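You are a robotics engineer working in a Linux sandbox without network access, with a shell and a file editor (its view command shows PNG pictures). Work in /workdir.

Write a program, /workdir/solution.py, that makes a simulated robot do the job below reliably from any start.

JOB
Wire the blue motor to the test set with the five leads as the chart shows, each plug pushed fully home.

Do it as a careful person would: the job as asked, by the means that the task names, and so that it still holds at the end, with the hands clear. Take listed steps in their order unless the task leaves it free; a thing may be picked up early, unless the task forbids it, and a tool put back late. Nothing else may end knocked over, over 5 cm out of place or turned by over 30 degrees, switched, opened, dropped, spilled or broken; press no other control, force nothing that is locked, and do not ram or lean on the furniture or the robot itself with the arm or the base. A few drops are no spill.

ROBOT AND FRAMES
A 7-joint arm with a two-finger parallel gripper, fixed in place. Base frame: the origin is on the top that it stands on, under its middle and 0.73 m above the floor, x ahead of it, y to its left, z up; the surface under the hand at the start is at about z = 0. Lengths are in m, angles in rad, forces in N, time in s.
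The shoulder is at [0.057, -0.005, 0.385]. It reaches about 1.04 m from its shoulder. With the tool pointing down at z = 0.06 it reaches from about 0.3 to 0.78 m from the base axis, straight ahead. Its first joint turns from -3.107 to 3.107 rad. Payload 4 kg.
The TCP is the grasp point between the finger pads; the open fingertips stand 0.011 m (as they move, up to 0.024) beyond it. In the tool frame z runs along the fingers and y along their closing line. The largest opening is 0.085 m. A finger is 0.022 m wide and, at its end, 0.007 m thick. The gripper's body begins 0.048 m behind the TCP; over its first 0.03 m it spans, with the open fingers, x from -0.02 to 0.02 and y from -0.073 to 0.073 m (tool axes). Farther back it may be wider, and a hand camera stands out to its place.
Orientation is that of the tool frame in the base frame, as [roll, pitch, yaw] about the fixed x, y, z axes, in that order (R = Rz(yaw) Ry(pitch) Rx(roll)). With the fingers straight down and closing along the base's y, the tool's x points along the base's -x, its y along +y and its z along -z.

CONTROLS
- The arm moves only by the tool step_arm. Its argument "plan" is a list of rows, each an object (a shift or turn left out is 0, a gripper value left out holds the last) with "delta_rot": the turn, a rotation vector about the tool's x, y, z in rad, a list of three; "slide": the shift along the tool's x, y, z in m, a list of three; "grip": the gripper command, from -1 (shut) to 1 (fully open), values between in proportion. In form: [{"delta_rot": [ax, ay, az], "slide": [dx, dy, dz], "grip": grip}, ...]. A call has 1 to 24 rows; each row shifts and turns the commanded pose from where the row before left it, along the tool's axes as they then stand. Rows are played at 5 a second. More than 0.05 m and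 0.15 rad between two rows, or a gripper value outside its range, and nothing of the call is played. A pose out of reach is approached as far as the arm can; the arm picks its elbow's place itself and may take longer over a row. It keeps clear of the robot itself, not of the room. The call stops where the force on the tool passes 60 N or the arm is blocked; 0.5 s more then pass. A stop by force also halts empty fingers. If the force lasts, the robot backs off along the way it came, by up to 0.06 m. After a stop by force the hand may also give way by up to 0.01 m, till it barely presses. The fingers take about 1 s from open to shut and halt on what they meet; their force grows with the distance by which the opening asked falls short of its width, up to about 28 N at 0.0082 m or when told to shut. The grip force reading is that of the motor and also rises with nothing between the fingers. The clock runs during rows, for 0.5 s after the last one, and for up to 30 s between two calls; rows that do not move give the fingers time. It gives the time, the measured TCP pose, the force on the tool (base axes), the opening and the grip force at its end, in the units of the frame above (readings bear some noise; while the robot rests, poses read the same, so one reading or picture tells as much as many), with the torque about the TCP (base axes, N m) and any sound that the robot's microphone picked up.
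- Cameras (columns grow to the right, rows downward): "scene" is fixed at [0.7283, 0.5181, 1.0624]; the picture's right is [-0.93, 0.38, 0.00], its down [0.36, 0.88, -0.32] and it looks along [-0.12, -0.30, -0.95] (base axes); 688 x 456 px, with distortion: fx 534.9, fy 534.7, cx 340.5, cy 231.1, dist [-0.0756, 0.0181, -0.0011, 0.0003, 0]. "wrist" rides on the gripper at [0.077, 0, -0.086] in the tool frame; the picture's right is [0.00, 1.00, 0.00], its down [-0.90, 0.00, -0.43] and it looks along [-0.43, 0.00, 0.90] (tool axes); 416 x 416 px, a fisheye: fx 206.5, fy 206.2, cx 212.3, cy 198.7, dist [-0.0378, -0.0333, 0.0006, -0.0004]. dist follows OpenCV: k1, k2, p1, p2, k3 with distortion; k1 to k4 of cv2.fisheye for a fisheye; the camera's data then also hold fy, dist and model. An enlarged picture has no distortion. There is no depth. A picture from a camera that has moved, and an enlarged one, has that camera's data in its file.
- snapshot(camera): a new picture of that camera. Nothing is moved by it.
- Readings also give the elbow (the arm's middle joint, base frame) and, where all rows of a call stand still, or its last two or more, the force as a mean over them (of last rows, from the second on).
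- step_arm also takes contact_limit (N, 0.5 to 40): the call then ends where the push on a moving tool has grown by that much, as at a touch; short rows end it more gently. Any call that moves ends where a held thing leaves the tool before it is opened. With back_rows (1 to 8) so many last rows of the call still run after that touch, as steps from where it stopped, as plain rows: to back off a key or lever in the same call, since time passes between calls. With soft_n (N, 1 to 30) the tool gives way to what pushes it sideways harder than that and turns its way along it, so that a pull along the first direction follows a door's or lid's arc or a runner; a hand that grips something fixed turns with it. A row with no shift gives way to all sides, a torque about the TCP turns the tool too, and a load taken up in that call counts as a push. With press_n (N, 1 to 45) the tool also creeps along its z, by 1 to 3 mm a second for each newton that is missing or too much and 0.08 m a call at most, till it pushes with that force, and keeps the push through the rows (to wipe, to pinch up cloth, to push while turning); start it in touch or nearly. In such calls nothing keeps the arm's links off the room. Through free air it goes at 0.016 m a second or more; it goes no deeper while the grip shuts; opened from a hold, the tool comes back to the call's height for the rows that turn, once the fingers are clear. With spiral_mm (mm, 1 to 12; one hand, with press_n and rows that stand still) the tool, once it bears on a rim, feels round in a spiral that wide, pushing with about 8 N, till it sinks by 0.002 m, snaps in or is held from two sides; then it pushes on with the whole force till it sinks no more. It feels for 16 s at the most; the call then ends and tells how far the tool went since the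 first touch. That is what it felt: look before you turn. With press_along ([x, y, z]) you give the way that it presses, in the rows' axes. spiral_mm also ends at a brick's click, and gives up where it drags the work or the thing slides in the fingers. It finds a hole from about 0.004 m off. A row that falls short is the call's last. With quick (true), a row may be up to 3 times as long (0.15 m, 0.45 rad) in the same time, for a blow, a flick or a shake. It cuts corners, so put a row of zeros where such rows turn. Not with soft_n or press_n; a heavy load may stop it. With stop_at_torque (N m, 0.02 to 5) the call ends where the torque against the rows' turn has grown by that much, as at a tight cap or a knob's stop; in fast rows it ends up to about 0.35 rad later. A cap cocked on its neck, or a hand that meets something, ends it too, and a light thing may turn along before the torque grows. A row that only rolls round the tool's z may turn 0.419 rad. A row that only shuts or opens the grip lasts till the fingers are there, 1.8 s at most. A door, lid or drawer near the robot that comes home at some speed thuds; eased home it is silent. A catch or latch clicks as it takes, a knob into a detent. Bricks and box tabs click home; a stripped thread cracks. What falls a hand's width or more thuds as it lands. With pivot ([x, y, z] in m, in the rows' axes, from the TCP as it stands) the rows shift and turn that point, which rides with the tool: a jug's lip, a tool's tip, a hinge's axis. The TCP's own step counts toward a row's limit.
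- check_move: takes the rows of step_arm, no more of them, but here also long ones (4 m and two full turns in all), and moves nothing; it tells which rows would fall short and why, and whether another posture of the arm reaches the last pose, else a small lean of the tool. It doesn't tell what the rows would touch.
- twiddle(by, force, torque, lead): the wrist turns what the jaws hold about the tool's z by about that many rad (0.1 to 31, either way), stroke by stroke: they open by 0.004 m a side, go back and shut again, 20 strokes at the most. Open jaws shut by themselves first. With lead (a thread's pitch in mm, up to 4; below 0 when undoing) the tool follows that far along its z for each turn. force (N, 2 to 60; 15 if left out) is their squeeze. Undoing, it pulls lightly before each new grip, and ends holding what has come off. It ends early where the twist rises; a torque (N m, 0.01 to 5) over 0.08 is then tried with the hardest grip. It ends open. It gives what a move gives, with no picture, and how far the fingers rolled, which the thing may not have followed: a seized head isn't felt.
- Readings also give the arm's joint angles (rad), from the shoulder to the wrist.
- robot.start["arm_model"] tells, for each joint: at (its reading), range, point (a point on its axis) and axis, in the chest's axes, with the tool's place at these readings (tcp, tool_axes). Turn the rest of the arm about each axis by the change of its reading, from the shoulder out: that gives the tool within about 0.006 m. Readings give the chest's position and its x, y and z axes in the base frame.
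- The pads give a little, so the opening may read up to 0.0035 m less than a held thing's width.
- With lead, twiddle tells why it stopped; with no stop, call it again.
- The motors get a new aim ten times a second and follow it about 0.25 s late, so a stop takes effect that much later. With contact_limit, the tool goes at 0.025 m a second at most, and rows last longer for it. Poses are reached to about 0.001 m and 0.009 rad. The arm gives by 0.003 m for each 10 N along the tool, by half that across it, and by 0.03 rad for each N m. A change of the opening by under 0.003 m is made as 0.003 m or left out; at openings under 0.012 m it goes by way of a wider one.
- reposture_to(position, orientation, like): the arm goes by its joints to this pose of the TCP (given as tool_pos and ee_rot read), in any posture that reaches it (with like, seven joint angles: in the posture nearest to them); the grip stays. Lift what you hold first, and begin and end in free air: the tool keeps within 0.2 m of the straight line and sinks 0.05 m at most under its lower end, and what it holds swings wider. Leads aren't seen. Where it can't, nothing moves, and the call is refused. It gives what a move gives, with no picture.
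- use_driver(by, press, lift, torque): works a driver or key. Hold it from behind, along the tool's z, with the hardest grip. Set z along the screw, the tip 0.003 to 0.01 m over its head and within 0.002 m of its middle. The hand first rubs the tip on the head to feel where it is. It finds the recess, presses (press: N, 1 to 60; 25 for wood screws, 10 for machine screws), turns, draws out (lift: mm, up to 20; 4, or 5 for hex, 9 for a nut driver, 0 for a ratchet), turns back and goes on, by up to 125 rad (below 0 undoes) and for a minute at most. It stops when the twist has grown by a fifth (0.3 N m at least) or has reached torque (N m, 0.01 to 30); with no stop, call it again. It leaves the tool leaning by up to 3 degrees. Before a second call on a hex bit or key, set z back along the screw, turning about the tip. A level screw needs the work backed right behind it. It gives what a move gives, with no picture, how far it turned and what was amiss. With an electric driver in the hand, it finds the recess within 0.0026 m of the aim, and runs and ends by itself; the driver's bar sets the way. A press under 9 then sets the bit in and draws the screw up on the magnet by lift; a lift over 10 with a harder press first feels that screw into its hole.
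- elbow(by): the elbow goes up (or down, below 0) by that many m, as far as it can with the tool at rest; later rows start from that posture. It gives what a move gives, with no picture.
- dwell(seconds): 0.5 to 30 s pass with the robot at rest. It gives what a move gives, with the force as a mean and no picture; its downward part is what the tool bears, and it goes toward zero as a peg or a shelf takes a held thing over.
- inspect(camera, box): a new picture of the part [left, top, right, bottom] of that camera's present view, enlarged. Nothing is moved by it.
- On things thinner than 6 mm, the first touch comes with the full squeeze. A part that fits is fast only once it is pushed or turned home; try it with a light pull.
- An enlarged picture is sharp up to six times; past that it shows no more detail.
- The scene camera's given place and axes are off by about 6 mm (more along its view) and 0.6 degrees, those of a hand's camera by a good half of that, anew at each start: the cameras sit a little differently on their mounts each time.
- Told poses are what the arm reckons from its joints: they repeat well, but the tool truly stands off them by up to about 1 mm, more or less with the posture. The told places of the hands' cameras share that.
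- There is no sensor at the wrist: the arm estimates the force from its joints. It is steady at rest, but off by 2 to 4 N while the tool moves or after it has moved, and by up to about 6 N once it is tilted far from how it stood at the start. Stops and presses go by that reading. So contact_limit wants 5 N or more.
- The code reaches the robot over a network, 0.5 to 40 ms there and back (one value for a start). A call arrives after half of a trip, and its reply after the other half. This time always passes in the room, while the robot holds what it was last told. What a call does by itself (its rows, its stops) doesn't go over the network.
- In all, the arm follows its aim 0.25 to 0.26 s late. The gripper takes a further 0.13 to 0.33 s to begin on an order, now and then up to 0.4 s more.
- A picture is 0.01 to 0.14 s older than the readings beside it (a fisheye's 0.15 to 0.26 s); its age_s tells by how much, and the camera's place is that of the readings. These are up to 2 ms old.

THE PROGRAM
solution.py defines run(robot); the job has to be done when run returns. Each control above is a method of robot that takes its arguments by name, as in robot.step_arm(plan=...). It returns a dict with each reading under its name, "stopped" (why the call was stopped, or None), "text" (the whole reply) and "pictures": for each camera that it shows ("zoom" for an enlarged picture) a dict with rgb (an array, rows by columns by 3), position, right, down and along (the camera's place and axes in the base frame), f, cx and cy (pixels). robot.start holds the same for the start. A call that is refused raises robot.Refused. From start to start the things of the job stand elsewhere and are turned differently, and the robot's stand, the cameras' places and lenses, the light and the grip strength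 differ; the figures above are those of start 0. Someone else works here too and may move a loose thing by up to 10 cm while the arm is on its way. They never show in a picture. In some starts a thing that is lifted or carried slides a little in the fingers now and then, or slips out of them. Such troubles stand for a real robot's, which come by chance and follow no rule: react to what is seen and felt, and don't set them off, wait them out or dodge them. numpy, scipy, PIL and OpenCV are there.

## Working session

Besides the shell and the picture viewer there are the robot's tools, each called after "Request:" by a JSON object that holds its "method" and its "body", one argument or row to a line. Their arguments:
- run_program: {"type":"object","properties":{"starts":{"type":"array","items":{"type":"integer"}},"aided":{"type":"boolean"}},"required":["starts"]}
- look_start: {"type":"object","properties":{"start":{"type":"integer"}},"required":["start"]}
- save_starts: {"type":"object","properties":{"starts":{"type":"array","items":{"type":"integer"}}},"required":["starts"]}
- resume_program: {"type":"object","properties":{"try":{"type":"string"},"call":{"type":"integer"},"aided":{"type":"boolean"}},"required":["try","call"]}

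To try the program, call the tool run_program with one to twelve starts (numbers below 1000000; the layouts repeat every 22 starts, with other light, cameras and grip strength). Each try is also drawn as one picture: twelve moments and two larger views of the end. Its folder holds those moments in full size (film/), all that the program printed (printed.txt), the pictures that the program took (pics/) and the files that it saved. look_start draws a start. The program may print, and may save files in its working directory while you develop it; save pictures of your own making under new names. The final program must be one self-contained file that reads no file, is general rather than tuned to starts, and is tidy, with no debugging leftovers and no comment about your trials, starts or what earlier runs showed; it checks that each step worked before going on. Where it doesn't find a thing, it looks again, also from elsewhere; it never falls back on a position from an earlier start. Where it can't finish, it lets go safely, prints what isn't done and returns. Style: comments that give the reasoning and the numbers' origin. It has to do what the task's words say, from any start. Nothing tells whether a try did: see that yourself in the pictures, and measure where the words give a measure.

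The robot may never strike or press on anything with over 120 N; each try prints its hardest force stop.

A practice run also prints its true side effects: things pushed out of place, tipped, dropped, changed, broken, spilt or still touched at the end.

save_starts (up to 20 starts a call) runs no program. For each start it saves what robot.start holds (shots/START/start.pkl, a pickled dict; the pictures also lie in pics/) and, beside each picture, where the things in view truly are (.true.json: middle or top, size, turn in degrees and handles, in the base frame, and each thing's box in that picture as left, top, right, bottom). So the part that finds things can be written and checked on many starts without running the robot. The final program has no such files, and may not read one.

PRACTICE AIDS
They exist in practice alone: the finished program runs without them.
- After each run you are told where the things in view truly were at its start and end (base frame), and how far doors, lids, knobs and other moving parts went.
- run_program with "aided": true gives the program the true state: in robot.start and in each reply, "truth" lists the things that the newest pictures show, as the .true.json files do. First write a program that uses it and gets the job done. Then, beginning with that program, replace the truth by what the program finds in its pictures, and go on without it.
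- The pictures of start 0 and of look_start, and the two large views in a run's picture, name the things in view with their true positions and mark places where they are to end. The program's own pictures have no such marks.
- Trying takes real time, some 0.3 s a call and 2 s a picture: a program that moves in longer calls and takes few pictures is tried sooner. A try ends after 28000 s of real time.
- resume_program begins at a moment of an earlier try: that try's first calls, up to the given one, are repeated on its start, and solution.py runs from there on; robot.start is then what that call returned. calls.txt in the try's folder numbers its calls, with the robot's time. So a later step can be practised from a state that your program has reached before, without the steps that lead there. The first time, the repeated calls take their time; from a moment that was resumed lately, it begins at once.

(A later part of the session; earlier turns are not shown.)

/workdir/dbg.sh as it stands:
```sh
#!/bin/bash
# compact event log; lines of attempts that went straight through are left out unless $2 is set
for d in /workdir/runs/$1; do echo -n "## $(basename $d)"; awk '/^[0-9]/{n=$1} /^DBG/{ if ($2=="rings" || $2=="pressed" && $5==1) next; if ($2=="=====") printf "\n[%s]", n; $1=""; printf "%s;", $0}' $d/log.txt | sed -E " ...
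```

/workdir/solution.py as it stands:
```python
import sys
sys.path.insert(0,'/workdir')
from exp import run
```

Request:
{"method": "run_program", "body": {
  "starts": [13,35,57,79,101,145,8,30,52,74,206,96],
  "aided": true
}}

```text
start 13: the program ran to its end; ended at 1243 s after 857 calls; force stops 0; side effects: none; picture: runs/062_start13/film.png
truly, at the start (base frame, m): red test lead middle [0.47, 0.303, 0.003]; red plug middle [0.779, 0.307, 0.006], turned -80.0 degrees; red plug middle [0.16, 0.306, 0.006], turned 84.0 degrees; black test lead middle [0.55, 0.184, 0.002]; black plug middle [0.852, 0.115, 0.006], turned -104.0 degrees; black plug middle [0.248, 0.25, 0.011], turned -62.0 degrees; yellow test lead middle [0.593, 0.362, 0.002]; yellow plug middle [0.902, 0.351, 0.006], turned 61.0 degrees; yellow plug middle [0.283, 0.372, 0.006], turned 49.0 degrees; blue test lead middle [0.428, 0.27, 0.003]; blue plug middle [0.733, 0.26, 0.006], turned 102.0 degrees; blue plug middle [0.127, 0.27, 0.006], turned 94.0 degrees; green test lead middle [0.435, 0.295, 0.002]; green plug middle [0.738, 0.341, 0.006], turned 64.0 degrees; green plug middle [0.137, 0.221, 0.006], turned 69.0 degrees; blue motor middle [0.326, 0.154, 0.069], turned -179.0 degrees
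truly, at the end (base frame, m): red test lead middle [0.504, 0.226, 0.123]; red plug middle [0.699, 0.167, 0.081], turned 85.0 degrees; red plug middle [0.364, 0.138, 0.149], turned -89.0 degrees; black test lead middle [0.463, 0.235, 0.11]; black plug middle [0.659, 0.171, 0.081], turned 85.0 degrees; black plug middle [0.306, 0.172, 0.149], turned -59.0 degrees; yellow test lead middle [0.501, 0.25, 0.102]; yellow plug middle [0.619, 0.174, 0.081], turned 85.0 degrees; yellow plug middle [0.344, 0.173, 0.149], turned -119.0 degrees; blue test lead middle [0.437, 0.194, 0.117]; blue plug middle [0.58, 0.178, 0.081], turned 85.0 degrees; blue plug middle [0.326, 0.137, 0.149], turned -89.0 degrees; green test lead middle [0.406, 0.242, 0.115]; green plug middle [0.54, 0.181, 0.081], turned 85.0 degrees; green plug middle [0.288, 0.136, 0.149], turned -73.0 degrees; motor test set middle [0.616, 0.136, 0.035], turned 175.0 degrees

start 35: the program ran to its end; ended at 1392 s after 977 calls; force stops 0; side effects: none; picture: runs/062_start35/film.png
truly, at the start (base frame, m): red test lead middle [0.47, 0.303, 0.003]; red plug middle [0.779, 0.307, 0.006], turned -80.0 degrees; red plug middle [0.16, 0.306, 0.006], turned 84.0 degrees; black test lead middle [0.55, 0.184, 0.002]; black plug middle [0.852, 0.115, 0.006], turned -104.0 degrees; black plug middle [0.248, 0.25, 0.011], turned -62.0 degrees; yellow test lead middle [0.593, 0.362, 0.002]; yellow plug middle [0.902, 0.351, 0.006], turned 61.0 degrees; yellow plug middle [0.283, 0.372, 0.006], turned 49.0 degrees; blue test lead middle [0.428, 0.27, 0.003]; blue plug middle [0.733, 0.26, 0.006], turned 102.0 degrees; blue plug middle [0.127, 0.27, 0.006], turned 94.0 degrees; green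 test lead middle [0.435, 0.295, 0.002]; green plug middle [0.738, 0.341, 0.006], turned 64.0 degrees; green plug middle [0.137, 0.221, 0.006], turned 69.0 degrees; wiring chart middle [0.686, -0.104, 0.133], turned -175.0 degrees
truly, at the end (base frame, m): red test lead middle [0.518, 0.223, 0.106]; red plug middle [0.701, 0.164, 0.081], turned 84.0 degrees; red plug middle [0.364, 0.138, 0.149], turned -88.0 degrees; black test lead middle [0.469, 0.229, 0.103]; black plug middle [0.661, 0.169, 0.081], turned 83.0 degrees; black plug middle [0.306, 0.172, 0.149], turned -73.0 degrees; yellow test lead middle [0.496, 0.243, 0.105]; yellow plug middle [0.622, 0.173, 0.081], turned 83.0 degrees; yellow plug middle [0.344, 0.173, 0.149], turned -119.0 degrees; blue test lead middle [0.427, 0.233, 0.104]; blue plug middle [0.582, 0.178, 0.081], turned 83.0 degrees; blue plug middle [0.326, 0.137, 0.149], turned -43.0 degrees; green test lead middle [0.395, 0.232, 0.093]; green plug middle [0.542, 0.183, 0.081], turned 83.0 degrees; green plug middle [0.288, 0.136, 0.149], turned -72.0 degrees; motor test set middle [0.617, 0.136, 0.035], turned 173.0 degrees

start 57: the program ran to its end; ended at 1477 s after 1042 calls; force stops 0; side effects: none; picture: runs/062_start57/film.png
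truly, at the start (base frame, m): red test lead middle [0.47, 0.303, 0.003]; red plug middle [0.779, 0.307, 0.006], turned -80.0 degrees; red plug middle [0.16, 0.306, 0.006], turned 84.0 degrees; black test lead middle [0.55, 0.184, 0.002]; black plug middle [0.248, 0.25, 0.011], turned -62.0 degrees; yellow test lead middle [0.593, 0.362, 0.002]; yellow plug middle [0.902, 0.351, 0.006], turned 61.0 degrees; yellow plug middle [0.283, 0.372, 0.006], turned 49.0 degrees; blue test lead middle [0.428, 0.27, 0.003]; blue plug middle [0.733, 0.26, 0.006], turned 102.0 degrees; blue plug middle [0.127, 0.27, 0.006], turned 94.0 degrees; green test lead middle [0.435, 0.295, 0.002]; green plug middle [0.738, 0.341, 0.006], turned 64.0 degrees; green plug middle [0.137, 0.221, 0.006], turned 69.0 degrees; blue motor middle [0.326, 0.154, 0.069], turned -179.0 degrees; motor test set middle [0.613, 0.139, 0.038], turned 179.0 degrees
truly, at the end (base frame, m): red test lead middle [0.496, 0.219, 0.124]; red plug middle [0.7, 0.167, 0.081], turned 86.0 degrees; red plug middle [0.364, 0.138, 0.149], turned -73.0 degrees; black test lead middle [0.496, 0.233, 0.103]; black plug middle [0.66, 0.17, 0.081], turned 89.0 degrees; black plug middle [0.306, 0.172, 0.149], turned -164.0 degrees; yellow test lead middle [0.49, 0.243, 0.094]; yellow plug middle [0.62, 0.173, 0.081], turned 87.0 degrees; yellow plug middle [0.344, 0.173, 0.149], turned -119.0 degrees; blue test lead middle [0.445, 0.231, 0.108]; blue plug middle [0.58, 0.175, 0.081], turned 86.0 degrees; blue plug middle [0.326, 0.137, 0.149], turned -88.0 degrees; green test lead middle [0.394, 0.234, 0.096]; green plug middle [0.54, 0.178, 0.081], turned 86.0 degrees; green plug middle [0.288, 0.136, 0.149],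 turned -72.0 degrees; motor test set middle [0.617, 0.135, 0.035], turned 176.0 degrees

start 79: the program ran to its end; ended at 1391 s after 969 calls; force stops 0; side effects: none; picture: runs/062_start79/film.png
truly, at the start (base frame, m): red test lead middle [0.47, 0.303, 0.003]; red plug middle [0.779, 0.307, 0.006], turned -80.0 degrees; red plug middle [0.16, 0.306, 0.006], turned 84.0 degrees; black test lead middle [0.55, 0.184, 0.002]; black plug middle [0.852, 0.115, 0.006], turned -104.0 degrees; black plug middle [0.248, 0.25, 0.011], turned -62.0 degrees; yellow test lead middle [0.593, 0.362, 0.002]; yellow plug middle [0.902, 0.351, 0.006], turned 61.0 degrees; yellow plug middle [0.283, 0.372, 0.006], turned 49.0 degrees; blue test lead middle [0.428, 0.27, 0.003]; blue plug middle [0.733, 0.26, 0.006], turned 102.0 degrees; blue plug middle [0.127, 0.27, 0.006], turned 94.0 degrees; green test lead middle [0.435, 0.295, 0.002]; green plug middle [0.738, 0.341, 0.006], turned 64.0 degrees; green plug middle [0.137, 0.221, 0.006], turned 69.0 degrees; blue motor middle [0.326, 0.154, 0.069], turned -179.0 degrees
truly, at the end (base frame, m): red test lead middle [0.501, 0.229, 0.122]; red plug middle [0.699, 0.173, 0.081], turned 87.0 degrees; red plug middle [0.364, 0.138, 0.149], turned -74.0 degrees; black test lead middle [0.474, 0.238, 0.108]; black plug middle [0.659, 0.175, 0.081], turned 88.0 degrees; black plug middle [0.306, 0.172, 0.149], turned -72.0 degrees; yellow test lead middle [0.499, 0.252, 0.105]; yellow plug middle [0.619, 0.177, 0.081], turned 88.0 degrees; yellow plug middle [0.344, 0.173, 0.149], turned -119.0 degrees; blue test lead middle [0.439, 0.207, 0.101]; blue plug middle [0.579, 0.179, 0.081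], turned 87.0 degrees; blue plug middle [0.326, 0.137, 0.149], turned -57.0 degrees; green test lead middle [0.419, 0.225, 0.134]; green plug middle [0.539, 0.18, 0.081], turned 87.0 degrees; green plug middle [0.288, 0.136, 0.149], turned -59.0 degrees; motor test set middle [0.617, 0.139, 0.035], turned 177.0 degrees

start 101: the program ran to its end; ended at 1596 s after 1086 calls; force stops 0; side effects: none; picture: runs/062_start101/film.png
truly, at the start (base frame, m): red test lead middle [0.47, 0.303, 0.003]; red plug middle [0.779, 0.307, 0.006], turned -80.0 degrees; red plug middle [0.16, 0.306, 0.006], turned 84.0 degrees; black test lead middle [0.55, 0.184, 0.002]; black plug middle [0.852, 0.115, 0.006], turned -104.0 degrees; black plug middle [0.248, 0.25, 0.011], turned -62.0 degrees; yellow test lead middle [0.593, 0.362, 0.002]; yellow plug middle [0.902, 0.351, 0.006], turned 61.0 degrees; yellow plug middle [0.283, 0.372, 0.006], turned 49.0 degrees; blue test lead middle [0.428, 0.27, 0.003]; blue plug middle [0.733, 0.26, 0.006], turned 102.0 degrees; blue plug middle [0.127, 0.27, 0.006], turned 94.0 degrees; green test lead middle [0.435, 0.295, 0.002]; green plug middle [0.738, 0.341, 0.006], turned 64.0 degrees; green plug middle [0.137, 0.221, 0.006], turned 69.0 degrees; blue motor middle [0.326, 0.154, 0.069], turned -179.0 degrees
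truly, at the end (base frame, m): red test lead middle [0.508, 0.225, 0.117]; red plug middle [0.702, 0.166, 0.081], turned 129.0 degrees; red plug middle [0.364, 0.138, 0.149], turned -119.0 degrees; black test lead middle [0.445, 0.222, 0.13]; black plug middle [0.306, 0.172, 0.149], turned 151.0 degrees; black plug middle [0.662, 0.17, 0.081], turned -140.0 degrees; yellow test lead middle [0.5, 0.251, 0.11]; yellow plug middle [0.623, 0.174, 0.081], turned 84.0 degrees; yellow plug middle [0.344, 0.173, 0.149], turned -74.0 degrees; blue test lead middle [0.439, 0.231, 0.1]; blue plug middle [0.583, 0.179, 0.081], turned 84.0 degrees; blue plug middle [0.326, 0.137, 0.149], turned -88.0 degrees; green test lead middle [0.411, 0.241, 0.101]; green plug middle [0.543, 0.183, 0.081], turned 84.0 degrees; green plug middle [0.288, 0.136, 0.149], turned -44.0 degrees; motor test set middle [0.619, 0.137, 0.035], turned 174.0 degrees

start 145: the program ran to its end; ended at 1420 s after 1004 calls; force stops 0; side effects: none; picture: runs/062_start145/film.png
truly, at the start (base frame, m): red test lead middle [0.47, 0.303, 0.003]; red plug middle [0.779, 0.307, 0.006], turned -80.0 degrees; red plug middle [0.16, 0.306, 0.006], turned 84.0 degrees; black test lead middle [0.55, 0.184, 0.002]; black plug middle [0.852, 0.115, 0.006], turned -104.0 degrees; black plug middle [0.248, 0.25, 0.011], turned -62.0 degrees; yellow test lead middle [0.593, 0.362, 0.002]; yellow plug middle [0.902, 0.351, 0.006], turned 61.0 degrees; yellow plug middle [0.283, 0.372, 0.006], turned 49.0 degrees; blue test lead middle [0.428, 0.27, 0.003]; blue plug middle [0.733, 0.26, 0.006], turned 102.0 degrees; blue plug middle [0.127, 0.27, 0.006], turned 94.0 degrees;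 green test lead middle [0.435, 0.295, 0.002]; green plug middle [0.738, 0.341, 0.006], turned 64.0 degrees; green plug middle [0.137, 0.221, 0.006], turned 69.0 degrees; blue motor middle [0.326, 0.154, 0.069], turned -179.0 degrees
truly, at the end (base frame, m): red test lead middle [0.502, 0.22, 0.143]; red plug middle [0.697, 0.175, 0.081], turned 92.0 degrees; red plug middle [0.364, 0.138, 0.149], turned -73.0 degrees; black test lead middle [0.468, 0.233, 0.105]; black plug middle [0.657, 0.173, 0.081], turned 91.0 degrees; black plug middle [0.306, 0.172, 0.149], turned -74.0 degrees; yellow test lead middle [0.516, 0.248, 0.114]; yellow plug middle [0.617, 0.172, 0.081], turned 92.0 degrees; yellow plug middle [0.344, 0.173, 0.149], turned -119.0 degrees; blue test lead middle [0.423, 0.117, 0.091]; blue plug middle [0.577, 0.171, 0.081], turned 92.0 degrees; blue plug middle [0.326, 0.137, 0.149], turned -73.0 degrees; green test lead middle [0.412, 0.162, 0.15]; green plug middle [0.537, 0.17, 0.081], turned 91.0 degrees; green plug middle [0.288, 0.136, 0.149], turned -61.0 degrees; motor test set middle [0.618, 0.134, 0.035], turned -178.0 degrees

start 8: the program ran to its end; ended at 1120 s after 724 calls; force stops 0; side effects: none; picture: runs/062_start8/film.png
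truly, at the start (base frame, m): red test lead middle [0.519, 0.247, 0.003]; red plug middle [0.828, 0.26, 0.006], turned 86.0 degrees; red plug middle [0.212, 0.265, 0.007], turned 164.0 degrees; black test lead middle [0.538, 0.164, 0.003]; black plug middle [0.847, 0.159, 0.006], turned 82.0 degrees; black plug middle [0.229, 0.167, 0.006], turned 9.0 degrees; yellow test lead middle [0.603, 0.323, 0.002]; yellow plug middle [0.912, 0.314, 0.006], turned 61.0 degrees; yellow plug middle [0.293, 0.331, 0.006], turned 56.0 degrees; blue test lead middle [0.494, 0.182, 0.002]; blue plug middle [0.796, 0.214, 0.006], turned 94.0 degrees; blue plug middle [0.192, 0.136, 0.006], turned -80.0 degrees; green test lead middle [0.413, 0.256, 0.003]; green plug middle [0.717, 0.293, 0.006], turned 96.0 degrees; green plug middle [0.108, 0.235, 0.006], turned 94.0 degrees; wiring chart middle [0.605, -0.193, 0.133], turned -173.0 degrees
truly, at the end (base frame, m): red test lead middle [0.542, 0.124, 0.113]; red plug middle [0.726, 0.1, 0.081], turned 134.0 degrees; red plug middle [0.418, 0.061, 0.149], turned 95.0 degrees; black test lead middle [0.507, 0.147, 0.09]; black plug middle [0.687, 0.09, 0.081], turned 103.0 degrees; black plug middle [0.358, 0.092, 0.149], turned -86.0 degrees; yellow test lead middle [0.522, 0.161, 0.09]; yellow plug middle [0.648, 0.081, 0.081], turned 103.0 degrees; yellow plug middle [0.396, 0.095, 0.149], turned -131.0 degrees; blue test lead middle [0.485, 0.13, 0.092]; blue plug middle [0.609, 0.072, 0.081], turned 117.0 degrees; blue plug middle [0.38, 0.058, 0.149], turned -129.0 degrees; green test lead middle [0.474, 0.124, 0.105]; green plug middle [0.57, 0.062, 0.081], turned 132.0 degrees; green plug middle [0.342, 0.055, 0.149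], turned -85.0 degrees; motor test set middle [0.657, 0.044, 0.035], turned -167.0 degrees

start 30: the program ran to its end; ended at 1392 s after 973 calls; force stops 0; side effects: none; picture: runs/062_start30/film.png
truly, at the start (base frame, m): red test lead middle [0.519, 0.247, 0.003]; red plug middle [0.828, 0.26, 0.006], turned 86.0 degrees; red plug middle [0.212, 0.265, 0.007], turned 164.0 degrees; black test lead middle [0.538, 0.164, 0.003]; black plug middle [0.847, 0.159, 0.006], turned 82.0 degrees; black plug middle [0.229, 0.167, 0.006], turned 9.0 degrees; yellow test lead middle [0.603, 0.323, 0.002]; yellow plug middle [0.912, 0.314, 0.006], turned 61.0 degrees; yellow plug middle [0.293, 0.331, 0.006], turned 56.0 degrees; blue test lead middle [0.494, 0.182, 0.002]; blue plug middle [0.796, 0.214, 0.006], turned 94.0 degrees; blue plug middle [0.192, 0.136, 0.006], turned -80.0 degrees; green test lead middle [0.413, 0.256, 0.003]; green plug middle [0.717, 0.293, 0.006], turned 96.0 degrees; green plug middle [0.108, 0.235, 0.006], turned 94.0 degrees; wiring chart middle [0.605, -0.193, 0.133], turned -173.0 degrees
truly, at the end (base frame, m): red test lead middle [0.528, 0.128, 0.121]; red plug middle [0.726, 0.1, 0.081], turned 44.0 degrees; red plug middle [0.418, 0.061, 0.149], turned -26.0 degrees; black test lead middle [0.557, 0.136, 0.102]; black plug middle [0.687, 0.09, 0.081], turned 19.0 degrees; black plug middle [0.358, 0.092, 0.149], turned 139.0 degrees; yellow test lead middle [0.525, 0.152, 0.084]; yellow plug middle [0.648, 0.081, 0.081], turned 74.0 degrees; yellow plug middle [0.396, 0.095, 0.149], turned -130.0 degrees; blue test lead middle [0.499, 0.143, 0.095]; blue plug middle [0.609, 0.072,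 0.081], turned 118.0 degrees; blue plug middle [0.38, 0.058, 0.149], turned -130.0 degrees; green test lead middle [0.421, 0.143, 0.109]; green plug middle [0.57, 0.062, 0.081], turned 133.0 degrees; green plug middle [0.342, 0.055, 0.149], turned -85.0 degrees; motor test set middle [0.657, 0.044, 0.035], turned -167.0 degrees

start 52: the program ran to its end; ended at 1072 s after 709 calls; force stops 0; side effects: none; picture: runs/062_start52/film.png
truly, at the start (base frame, m): red test lead middle [0.519, 0.247, 0.003]; red plug middle [0.828, 0.26, 0.006], turned 86.0 degrees; red plug middle [0.212, 0.265, 0.007], turned 164.0 degrees; black test lead middle [0.538, 0.164, 0.003]; black plug middle [0.847, 0.159, 0.006], turned 82.0 degrees; black plug middle [0.229, 0.167, 0.006], turned 9.0 degrees; yellow test lead middle [0.603, 0.323, 0.002]; yellow plug middle [0.912, 0.314, 0.006], turned 61.0 degrees; yellow plug middle [0.293, 0.331, 0.006], turned 56.0 degrees; blue test lead middle [0.494, 0.182, 0.002]; blue plug middle [0.796, 0.215, 0.006], turned 94.0 degrees; blue plug middle [0.192, 0.136, 0.006], turned -80.0 degrees; green test lead middle [0.413, 0.256, 0.003]; green plug middle [0.717, 0.294, 0.006], turned 96.0 degrees; green plug middle [0.108, 0.235, 0.006], turned 94.0 degrees; wiring chart middle [0.605, -0.193, 0.133], turned -173.0 degrees
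truly, at the end (base frame, m): red test lead middle [0.536, 0.144, 0.108]; red plug middle [0.726, 0.1, 0.081], turned 134.0 degrees; red plug middle [0.418, 0.062, 0.151], turned 147.0 degrees; black test lead middle [0.507, 0.148, 0.091]; black plug middle [0.687, 0.091, 0.081], turned 103.0 degrees; black plug middle [0.358, 0.092, 0.149], turned -86.0 degrees; yellow test lead middle [0.524, 0.156, 0.089]; yellow plug middle [0.648, 0.081, 0.081], turned 74.0 degrees; yellow plug middle [0.396, 0.096, 0.149], turned -129.0 degrees; blue test lead middle [0.499, 0.149, 0.097]; blue plug middle [0.609, 0.072, 0.081], turned 118.0 degrees; blue plug middle [0.38, 0.058, 0.149], turned -131.0 degrees; green test lead middle [0.464, 0.12, 0.116]; green plug middle [0.57, 0.063, 0.081], turned 132.0 degrees; green plug middle [0.342, 0.055, 0.149], turned -86.0 degrees; motor test set middle [0.657, 0.044, 0.035], turned -167.0 degrees

start 74: the program ran to its end; ended at 1248 s after 792 calls; force stops 0; side effects: none; picture: runs/062_start74/film.png
truly, at the start (base frame, m): red test lead middle [0.519, 0.247, 0.003]; red plug middle [0.828, 0.26, 0.006], turned 86.0 degrees; red plug middle [0.212, 0.265, 0.007], turned 164.0 degrees; black test lead middle [0.538, 0.164, 0.003]; black plug middle [0.847, 0.159, 0.006], turned 82.0 degrees; black plug middle [0.229, 0.167, 0.006], turned 9.0 degrees; yellow test lead middle [0.603, 0.323, 0.002]; yellow plug middle [0.912, 0.314, 0.006], turned 61.0 degrees; yellow plug middle [0.293, 0.331, 0.006], turned 56.0 degrees; blue test lead middle [0.494, 0.182, 0.002]; blue plug middle [0.796, 0.214, 0.006], turned 94.0 degrees; blue plug middle [0.192, 0.136, 0.006], turned -80.0 degrees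; green test lead middle [0.413, 0.256, 0.003]; green plug middle [0.717, 0.293, 0.006], turned 96.0 degrees; green plug middle [0.108, 0.235, 0.006], turned 94.0 degrees; motor test set middle [0.657, 0.044, 0.035], turned -167.0 degrees
truly, at the end (base frame, m): red test lead middle [0.56, 0.137, 0.155]; red plug middle [0.726, 0.1, 0.081], turned 134.0 degrees; red plug middle [0.418, 0.061, 0.149], turned 93.0 degrees; black test lead middle [0.507, 0.149, 0.092]; black plug middle [0.687, 0.09, 0.081], turned 104.0 degrees; black plug middle [0.358, 0.092, 0.149], turned -100.0 degrees; yellow test lead middle [0.525, 0.164, 0.096]; yellow plug middle [0.648, 0.081, 0.081], turned 104.0 degrees; yellow plug middle [0.396, 0.095, 0.149], turned -130.0 degrees; blue test lead middle [0.465, 0.152, 0.107]; blue plug middle [0.609, 0.072, 0.081], turned 118.0 degrees; blue plug middle [0.38, 0.058, 0.149], turned -129.0 degrees; green test lead middle [0.48, 0.134, 0.161]; green plug middle [0.57, 0.062, 0.081], turned 131.0 degrees; green plug middle [0.342, 0.055, 0.149], turned -84.0 degrees; motor test set middle [0.657, 0.044, 0.035], turned -167.0 degrees

start 206: the program ran to its end; ended at 1939 s after 1204 calls; force stops 0; side effects: none; picture: runs/062_start206/film.png
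truly, at the start (base frame, m): red test lead middle [0.519, 0.247, 0.003]; red plug middle [0.828, 0.26, 0.006], turned 86.0 degrees; red plug middle [0.212, 0.265, 0.007], turned 164.0 degrees; black test lead middle [0.538, 0.164, 0.003]; black plug middle [0.847, 0.159, 0.006], turned 82.0 degrees; black plug middle [0.229, 0.167, 0.006], turned 9.0 degrees; yellow test lead middle [0.603, 0.323, 0.002]; yellow plug middle [0.912, 0.314, 0.006], turned 61.0 degrees; yellow plug middle [0.293, 0.331, 0.006], turned 56.0 degrees; blue test lead middle [0.494, 0.182, 0.002]; blue plug middle [0.796, 0.215, 0.006], turned 94.0 degrees; blue plug middle [0.192, 0.136, 0.006], turned -80.0 degrees; green test lead middle [0.413, 0.256, 0.003]; green plug middle [0.717, 0.294, 0.006], turned 96.0 degrees; green plug middle [0.108, 0.235, 0.006], turned 94.0 degrees; blue motor middle [0.379, 0.075, 0.069], turned -175.0 degrees
truly, at the end (base frame, m): red test lead middle [0.537, 0.168, 0.145]; red plug middle [0.726, 0.1, 0.081], turned 134.0 degrees; red plug middle [0.418, 0.061, 0.149], turned 5.0 degrees; black test lead middle [0.484, 0.135, 0.079]; black plug middle [0.687, 0.091, 0.081], turned 103.0 degrees; black plug middle [0.358, 0.092, 0.149], turned -71.0 degrees; yellow test lead middle [0.502, 0.147, 0.08]; yellow plug middle [0.648, 0.081, 0.081], turned 104.0 degrees; yellow plug middle [0.396, 0.095, 0.149], turned -130.0 degrees; blue test lead middle [0.467, 0.141, 0.086]; blue plug middle [0.609, 0.072, 0.081], turned 118.0 degrees; blue plug middle [0.38, 0.058, 0.149], turned -174.0 degrees; green test lead middle [0.446, 0.13, 0.165]; green plug middle [0.57, 0.063, 0.081], turned 117.0 degrees; green plug middle [0.342, 0.055, 0.149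], turned -86.0 degrees; motor test set middle [0.657, 0.044, 0.035], turned -167.0 degrees

start 96: the program ran to its end; ended at 1071 s after 703 calls; force stops 0; side effects: none; picture: runs/062_start96/film.png
truly, at the start (base frame, m): red test lead middle [0.519, 0.247, 0.003]; red plug middle [0.828, 0.26, 0.006], turned 86.0 degrees; red plug middle [0.212, 0.265, 0.007], turned 164.0 degrees; black test lead middle [0.538, 0.164, 0.003]; black plug middle [0.847, 0.159, 0.006], turned 82.0 degrees; black plug middle [0.229, 0.167, 0.006], turned 9.0 degrees; yellow test lead middle [0.603, 0.323, 0.002]; yellow plug middle [0.912, 0.314, 0.006], turned 61.0 degrees; yellow plug middle [0.293, 0.331, 0.006], turned 56.0 degrees; blue test lead middle [0.494, 0.182, 0.002]; blue plug middle [0.796, 0.215, 0.006], turned 94.0 degrees; blue plug middle [0.192, 0.136, 0.006], turned -80.0 degrees; green test lead middle [0.413, 0.256, 0.003]; green plug middle [0.717, 0.294, 0.006], turned 96.0 degrees; green plug middle [0.108, 0.235, 0.006], turned 94.0 degrees; blue motor middle [0.379, 0.075, 0.069], turned -175.0 degrees
truly, at the end (base frame, m): red test lead middle [0.56, 0.139, 0.102]; red plug middle [0.726, 0.1, 0.081], turned 133.0 degrees; red plug middle [0.418, 0.061, 0.149], turned 110.0 degrees; black test lead middle [0.504, 0.141, 0.087]; black plug middle [0.687, 0.091, 0.081], turned 103.0 degrees; black plug middle [0.358, 0.092, 0.149], turned -86.0 degrees; yellow test lead middle [0.523, 0.154, 0.089]; yellow plug middle [0.648, 0.081, 0.081], turned 104.0 degrees; yellow plug middle [0.396, 0.096, 0.149], turned -130.0 degrees; blue test lead middle [0.46, 0.144, 0.102]; blue plug middle [0.609, 0.072, 0.081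], turned 118.0 degrees; blue plug middle [0.38, 0.058, 0.149], turned -129.0 degrees; green test lead middle [0.462, 0.14, 0.114]; green plug middle [0.57, 0.063, 0.081], turned 132.0 degrees; green plug middle [0.342, 0.055, 0.149], turned -84.0 degrees; motor test set middle [0.657, 0.044, 0.035], turned -167.0 degrees
```

```bash
cd /workdir && ./dbg.sh 062_start52 | cut -c1-300; tail -32 runs/062_start52/log.txt | cut -c1-220
```

```text
## 062_start52
[87] black set; rough[.23,-.21]; slip -1.3; over 4.6 5.3; hop 1.6; hop .7; hop 5.3; push T -13.6;
[145] black motor; rough[-.39,-.2];
[318] green set; rear 25.0; over 2.6 6.1; hop 5.7; push T -11.5;
[588] red motor; !! the fingers didnt get the lead alone;
[626] red motor; rough[-.32,-.23]; slip -3.3; slip -2.6; over -14.8 4.5; hop 6.3; push F -7.4; circle F -10.8; circle T -12.8;
[709] END 10 t 1071.8 real 1390;
683 step t 1042.5 p [0.4214, 0.0574, 0.1895] F [0.3, -1.2, -0.4] gap 0.0135 q [0.2, 0.7, 0.6, 2.0, -0.8, 1.1, -0.3] in/connect/wire/enter/attempt/play 
684 step t 1043.3 p [0.4207, 0.0487, 0.1892] F [0.5, 0.4, 0.4] gap 0.0135 q [0.2, 0.7, 0.6, 2.0, -0.8, 1.1, -0.3] /enter/settle_at/move/attempt/play 
685 step t 1044.0 p [0.4216, 0.0497, 0.1889] F [-0.4, 0.9, -0.9] gap 0.0135 q [0.2, 0.7, 0.6, 2.0, -0.8, 1.1, -0.3] /enter/settle_at/move/attempt/play 
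686 step t 1044.7 p [0.4207, 0.0486, 0.1898] F [0.0, 1.3, -0.2] gap 0.0135 q [0.2, 0.7, 0.6, 2.0, -0.8, 1.1, -0.3] /enter/settle_at/move/attempt/play 
687 step t 1045.5 p [0.4217, 0.0494, 0.1884] F [-0.3, 0.6, 0.1] gap 0.0135 q [0.2, 0.7, 0.6, 2.0, -0.8, 1.1, -0.3] /enter/settle_at/move/attempt/play 
688 step t 1047.0 p [0.421, 0.0499, 0.181] F [0.5, 0.5, 5.2] gap 0.0135 q [0.2, 0.7, 0.6, 2.0, -0.8, 1.1, -0.3] in/connect/wire/enter/attempt/play 
DBG hop 6.3
689 step t 1049.7 p [0.4207, 0.0506, 0.1736] F [-0.6, 1.4, -0.3] gap 0.0132 q [0.2, 0.7, 0.6, 2.0, -0.8, 1.1, -0.3] onnect/wire/push_home/attempt/play ['stopped in row 11: the force on the tool changed by as much as was 
DBG push False -7.4
690 step t 1052.0 p [0.4209, 0.0506, 0.1702] F [-5.0, 1.1, 22.6] gap 0.0132 q [0.2, 0.7, 0.6, 2.0, -0.8, 1.1, -0.3] ble_in/connect/wire/push_home/play 
DBG circle False -10.8 [-5.0, 1.1, 22.6]
691 step t 1054.3 p [0.4208, 0.0505, 0.1682] F [-6.2, 0.7, 27.7] gap 0.0132 q [0.2, 0.7, 0.5, 2.0, -0.8, 1.1, -0.3] ble_in/connect/wire/push_home/play ['heard: snap']
DBG circle True -12.8 [-6.2, 0.7, 27.7]
692 step t 1055.5 p [0.4207, 0.0507, 0.1683] F [-4.3, 1.1, 18.4] gap 0.0132 q [0.2, 0.7, 0.5, 2.0, -0.8, 1.1, -0.3] ble_in/connect/wire/push_home/play 
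DBG pressed -12.7 18 1
693 step t 1056.6 p [0.4208, 0.0508, 0.1695] F [-2.1, 1.7, 4.3] gap 0.0132 q [0.2, 0.7, 0.5, 2.0, -0.8, 1.1, -0.3] ble_in/connect/wire/push_home/play 
DBG pressed -11.5 4 1
694 step t 1058.1 p [0.4211, 0.051, 0.1698] F [2.5, -0.5, 0.1] gap 0.0219 q [0.2, 0.7, 0.5, 2.0, -0.8, 1.1, -0.3] connect/wire/leave_in/open_to/play 
695 step t 1059.4 p [0.4268, 0.0322, 0.2033] F [0.2, 0.8, 0.0] gap 0.0219 q [0.2, 0.7, 0.6, 1.9, -0.8, 1.2, -0.3] connect/wire/leave_in/attempt/play 
696 step t 1060.5 p [0.4272, 0.0319, 0.2768] F [0.0, 0.0, 0.8] gap 0.0219 q [0.2, 0.5, 0.6, 1.8, -0.7, 1.3, -0.5] ckets/face/go_to/rise/attempt/play 
698 step t 1061.7 p [0.3798, 0.0409, 0.2767] F [0.8, -0.2, 0.2] gap 0.0219 q [0.3, 0.4, 0.7, 2.1, -0.7, 1.1, -0.7] ace/go_to/travel/move/attempt/play 
699 step t 1063.1 p [0.3806, 0.0417, 0.2523] F [1.3, 0.1, 1.0] gap 0.0219 q [0.3, 0.4, 0.7, 2.1, -0.8, 1.1, -0.6] ckets/face/go_to/move/attempt/play 
700 dwel t 1064.2 p [0.3807, 0.0417, 0.2523] F [1.4, 0.1, 0.9] gap 0.0219 q [0.3, 0.4, 0.7, 2.1, -0.8, 1.1, -0.6] e_in/check_sockets/face/go_to/rest 
701 pic zoom f 703.8 uble_in/check_sockets/read_rings/enlarge
702 step t 1065.0 p [0.3802, 0.0418, 0.2768] F [0.0, -0.1, 0.6] gap 0.0219 q [0.3, 0.3, 0.7, 2.1, -0.7, 1.1, -0.7] ckets/face/go_to/rise/attempt/play 
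704 step t 1066.7 p [0.5763, 0.0496, 0.276] F [-0.3, 0.3, 1.5] gap 0.0219 q [0.2, 0.8, 0.6, 1.4, -0.8, 1.4, -0.8] ace/go_to/travel/move/attempt/play 
705 step t 1067.7 p [0.6543, 0.0521, 0.2756] F [0.0, 0.6, -0.3] gap 0.0219 q [0.1, 0.9, 0.6, 1.0, -0.8, 1.6, -0.9] ace/go_to/travel/move/attempt/play 
706 step t 1068.8 p [0.6557, 0.051, 0.1846] F [0.3, 0.6, 0.2] gap 0.0219 q [0.1, 1.0, 0.6, 1.1, -0.9, 1.4, -0.8] ckets/face/go_to/move/attempt/play 
707 dwel t 1069.8 p [0.6557, 0.051, 0.1846] F [0.3, 1.5, 0.8] gap 0.0219 q [0.1, 1.0, 0.6, 1.1, -0.9, 1.4, -0.8] e_in/check_sockets/face/go_to/rest 
708 pic zoom f 365.4 uble_in/check_sockets/read_rings/enlarge
709 step t 1071.8 p [0.6553, 0.0503, 0.2754] F [-0.1, 1.1, -0.3] gap 0.0219 q [0.1, 0.9, 0.6, 1.0, -0.8, 1.6, -0.9] work/rise/attempt/play 
DBG ===== END 10 t 1071.8 real 1390
```

```bash
cd /workdir; ls; wc src/*; cat final.sh build.sh stub.sh
```

```text
__pycache__
build.sh
close_eval.py
coll.py
dbg.sh
dev.py
ed.py
ev.sh
exp.py
exp_main.py
fake.py
final.sh
final_v2.py
hand.py
held_eval.py
held_set.py
hts.py
ins.py
jumps.py
lay.py
lib.py
mont.py
ortho.py
ov.py
pics
pics.py
pin_eval.py
plan_test.py
rec.py
res.py
rough.py
rp.py
runs
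sh.py
shots
shots.py
show.py
sol.py
sol13.py
solution.py
src
src_ctx13
src_ctx14
src_ctx15
src_ctx7
src_ctx8
start0
stub.sh
sub.py
summ.py
sw.py
t.py
t2.py
t3.py
t4.py
t5.py
t6.py
t7.py
t8.py
tops.py
tq.py
tr.py
trap.py
trap_peel.py
trap_push.py
trap_shovel.py
trap_sling.py
trap_walk.py
v
x13
zs.py
   464   2550  20702 src/a_base.py
   215   1384  10955 src/b_see.py
   256   1993  15356 src/c_plugs.py
   255   1623  13786 src/d_job.py
   644   4780  38872 src/e_job.py
   218   1491  11649 src/f_job.py
  2052  13821 111320 total
#!/bin/bash
# the program without its development hooks
cd /workdir; ./build.sh
python - <<'PY'
import re
s=open('sol.py').read()
s=s.replace("\n    def debug(self, *a):\n        pass\n","")
s=re.sub(r"(?m)^ *self\.debug\(.*\n","",s)
assert 'debug' not in s
compile(s,'solution.py','exec')
open('solution.py','w').write(s)
print(len(s.splitlines()),'lines')
PY
#!/bin/bash
cd /workdir; cat src/[a-z]_*.py > sol.py
#!/bin/bash
cd /workdir; ./build.sh; printf "import sys\nsys.path.insert(0,'/workdir')\nfrom exp import run\n" > solution.py
```

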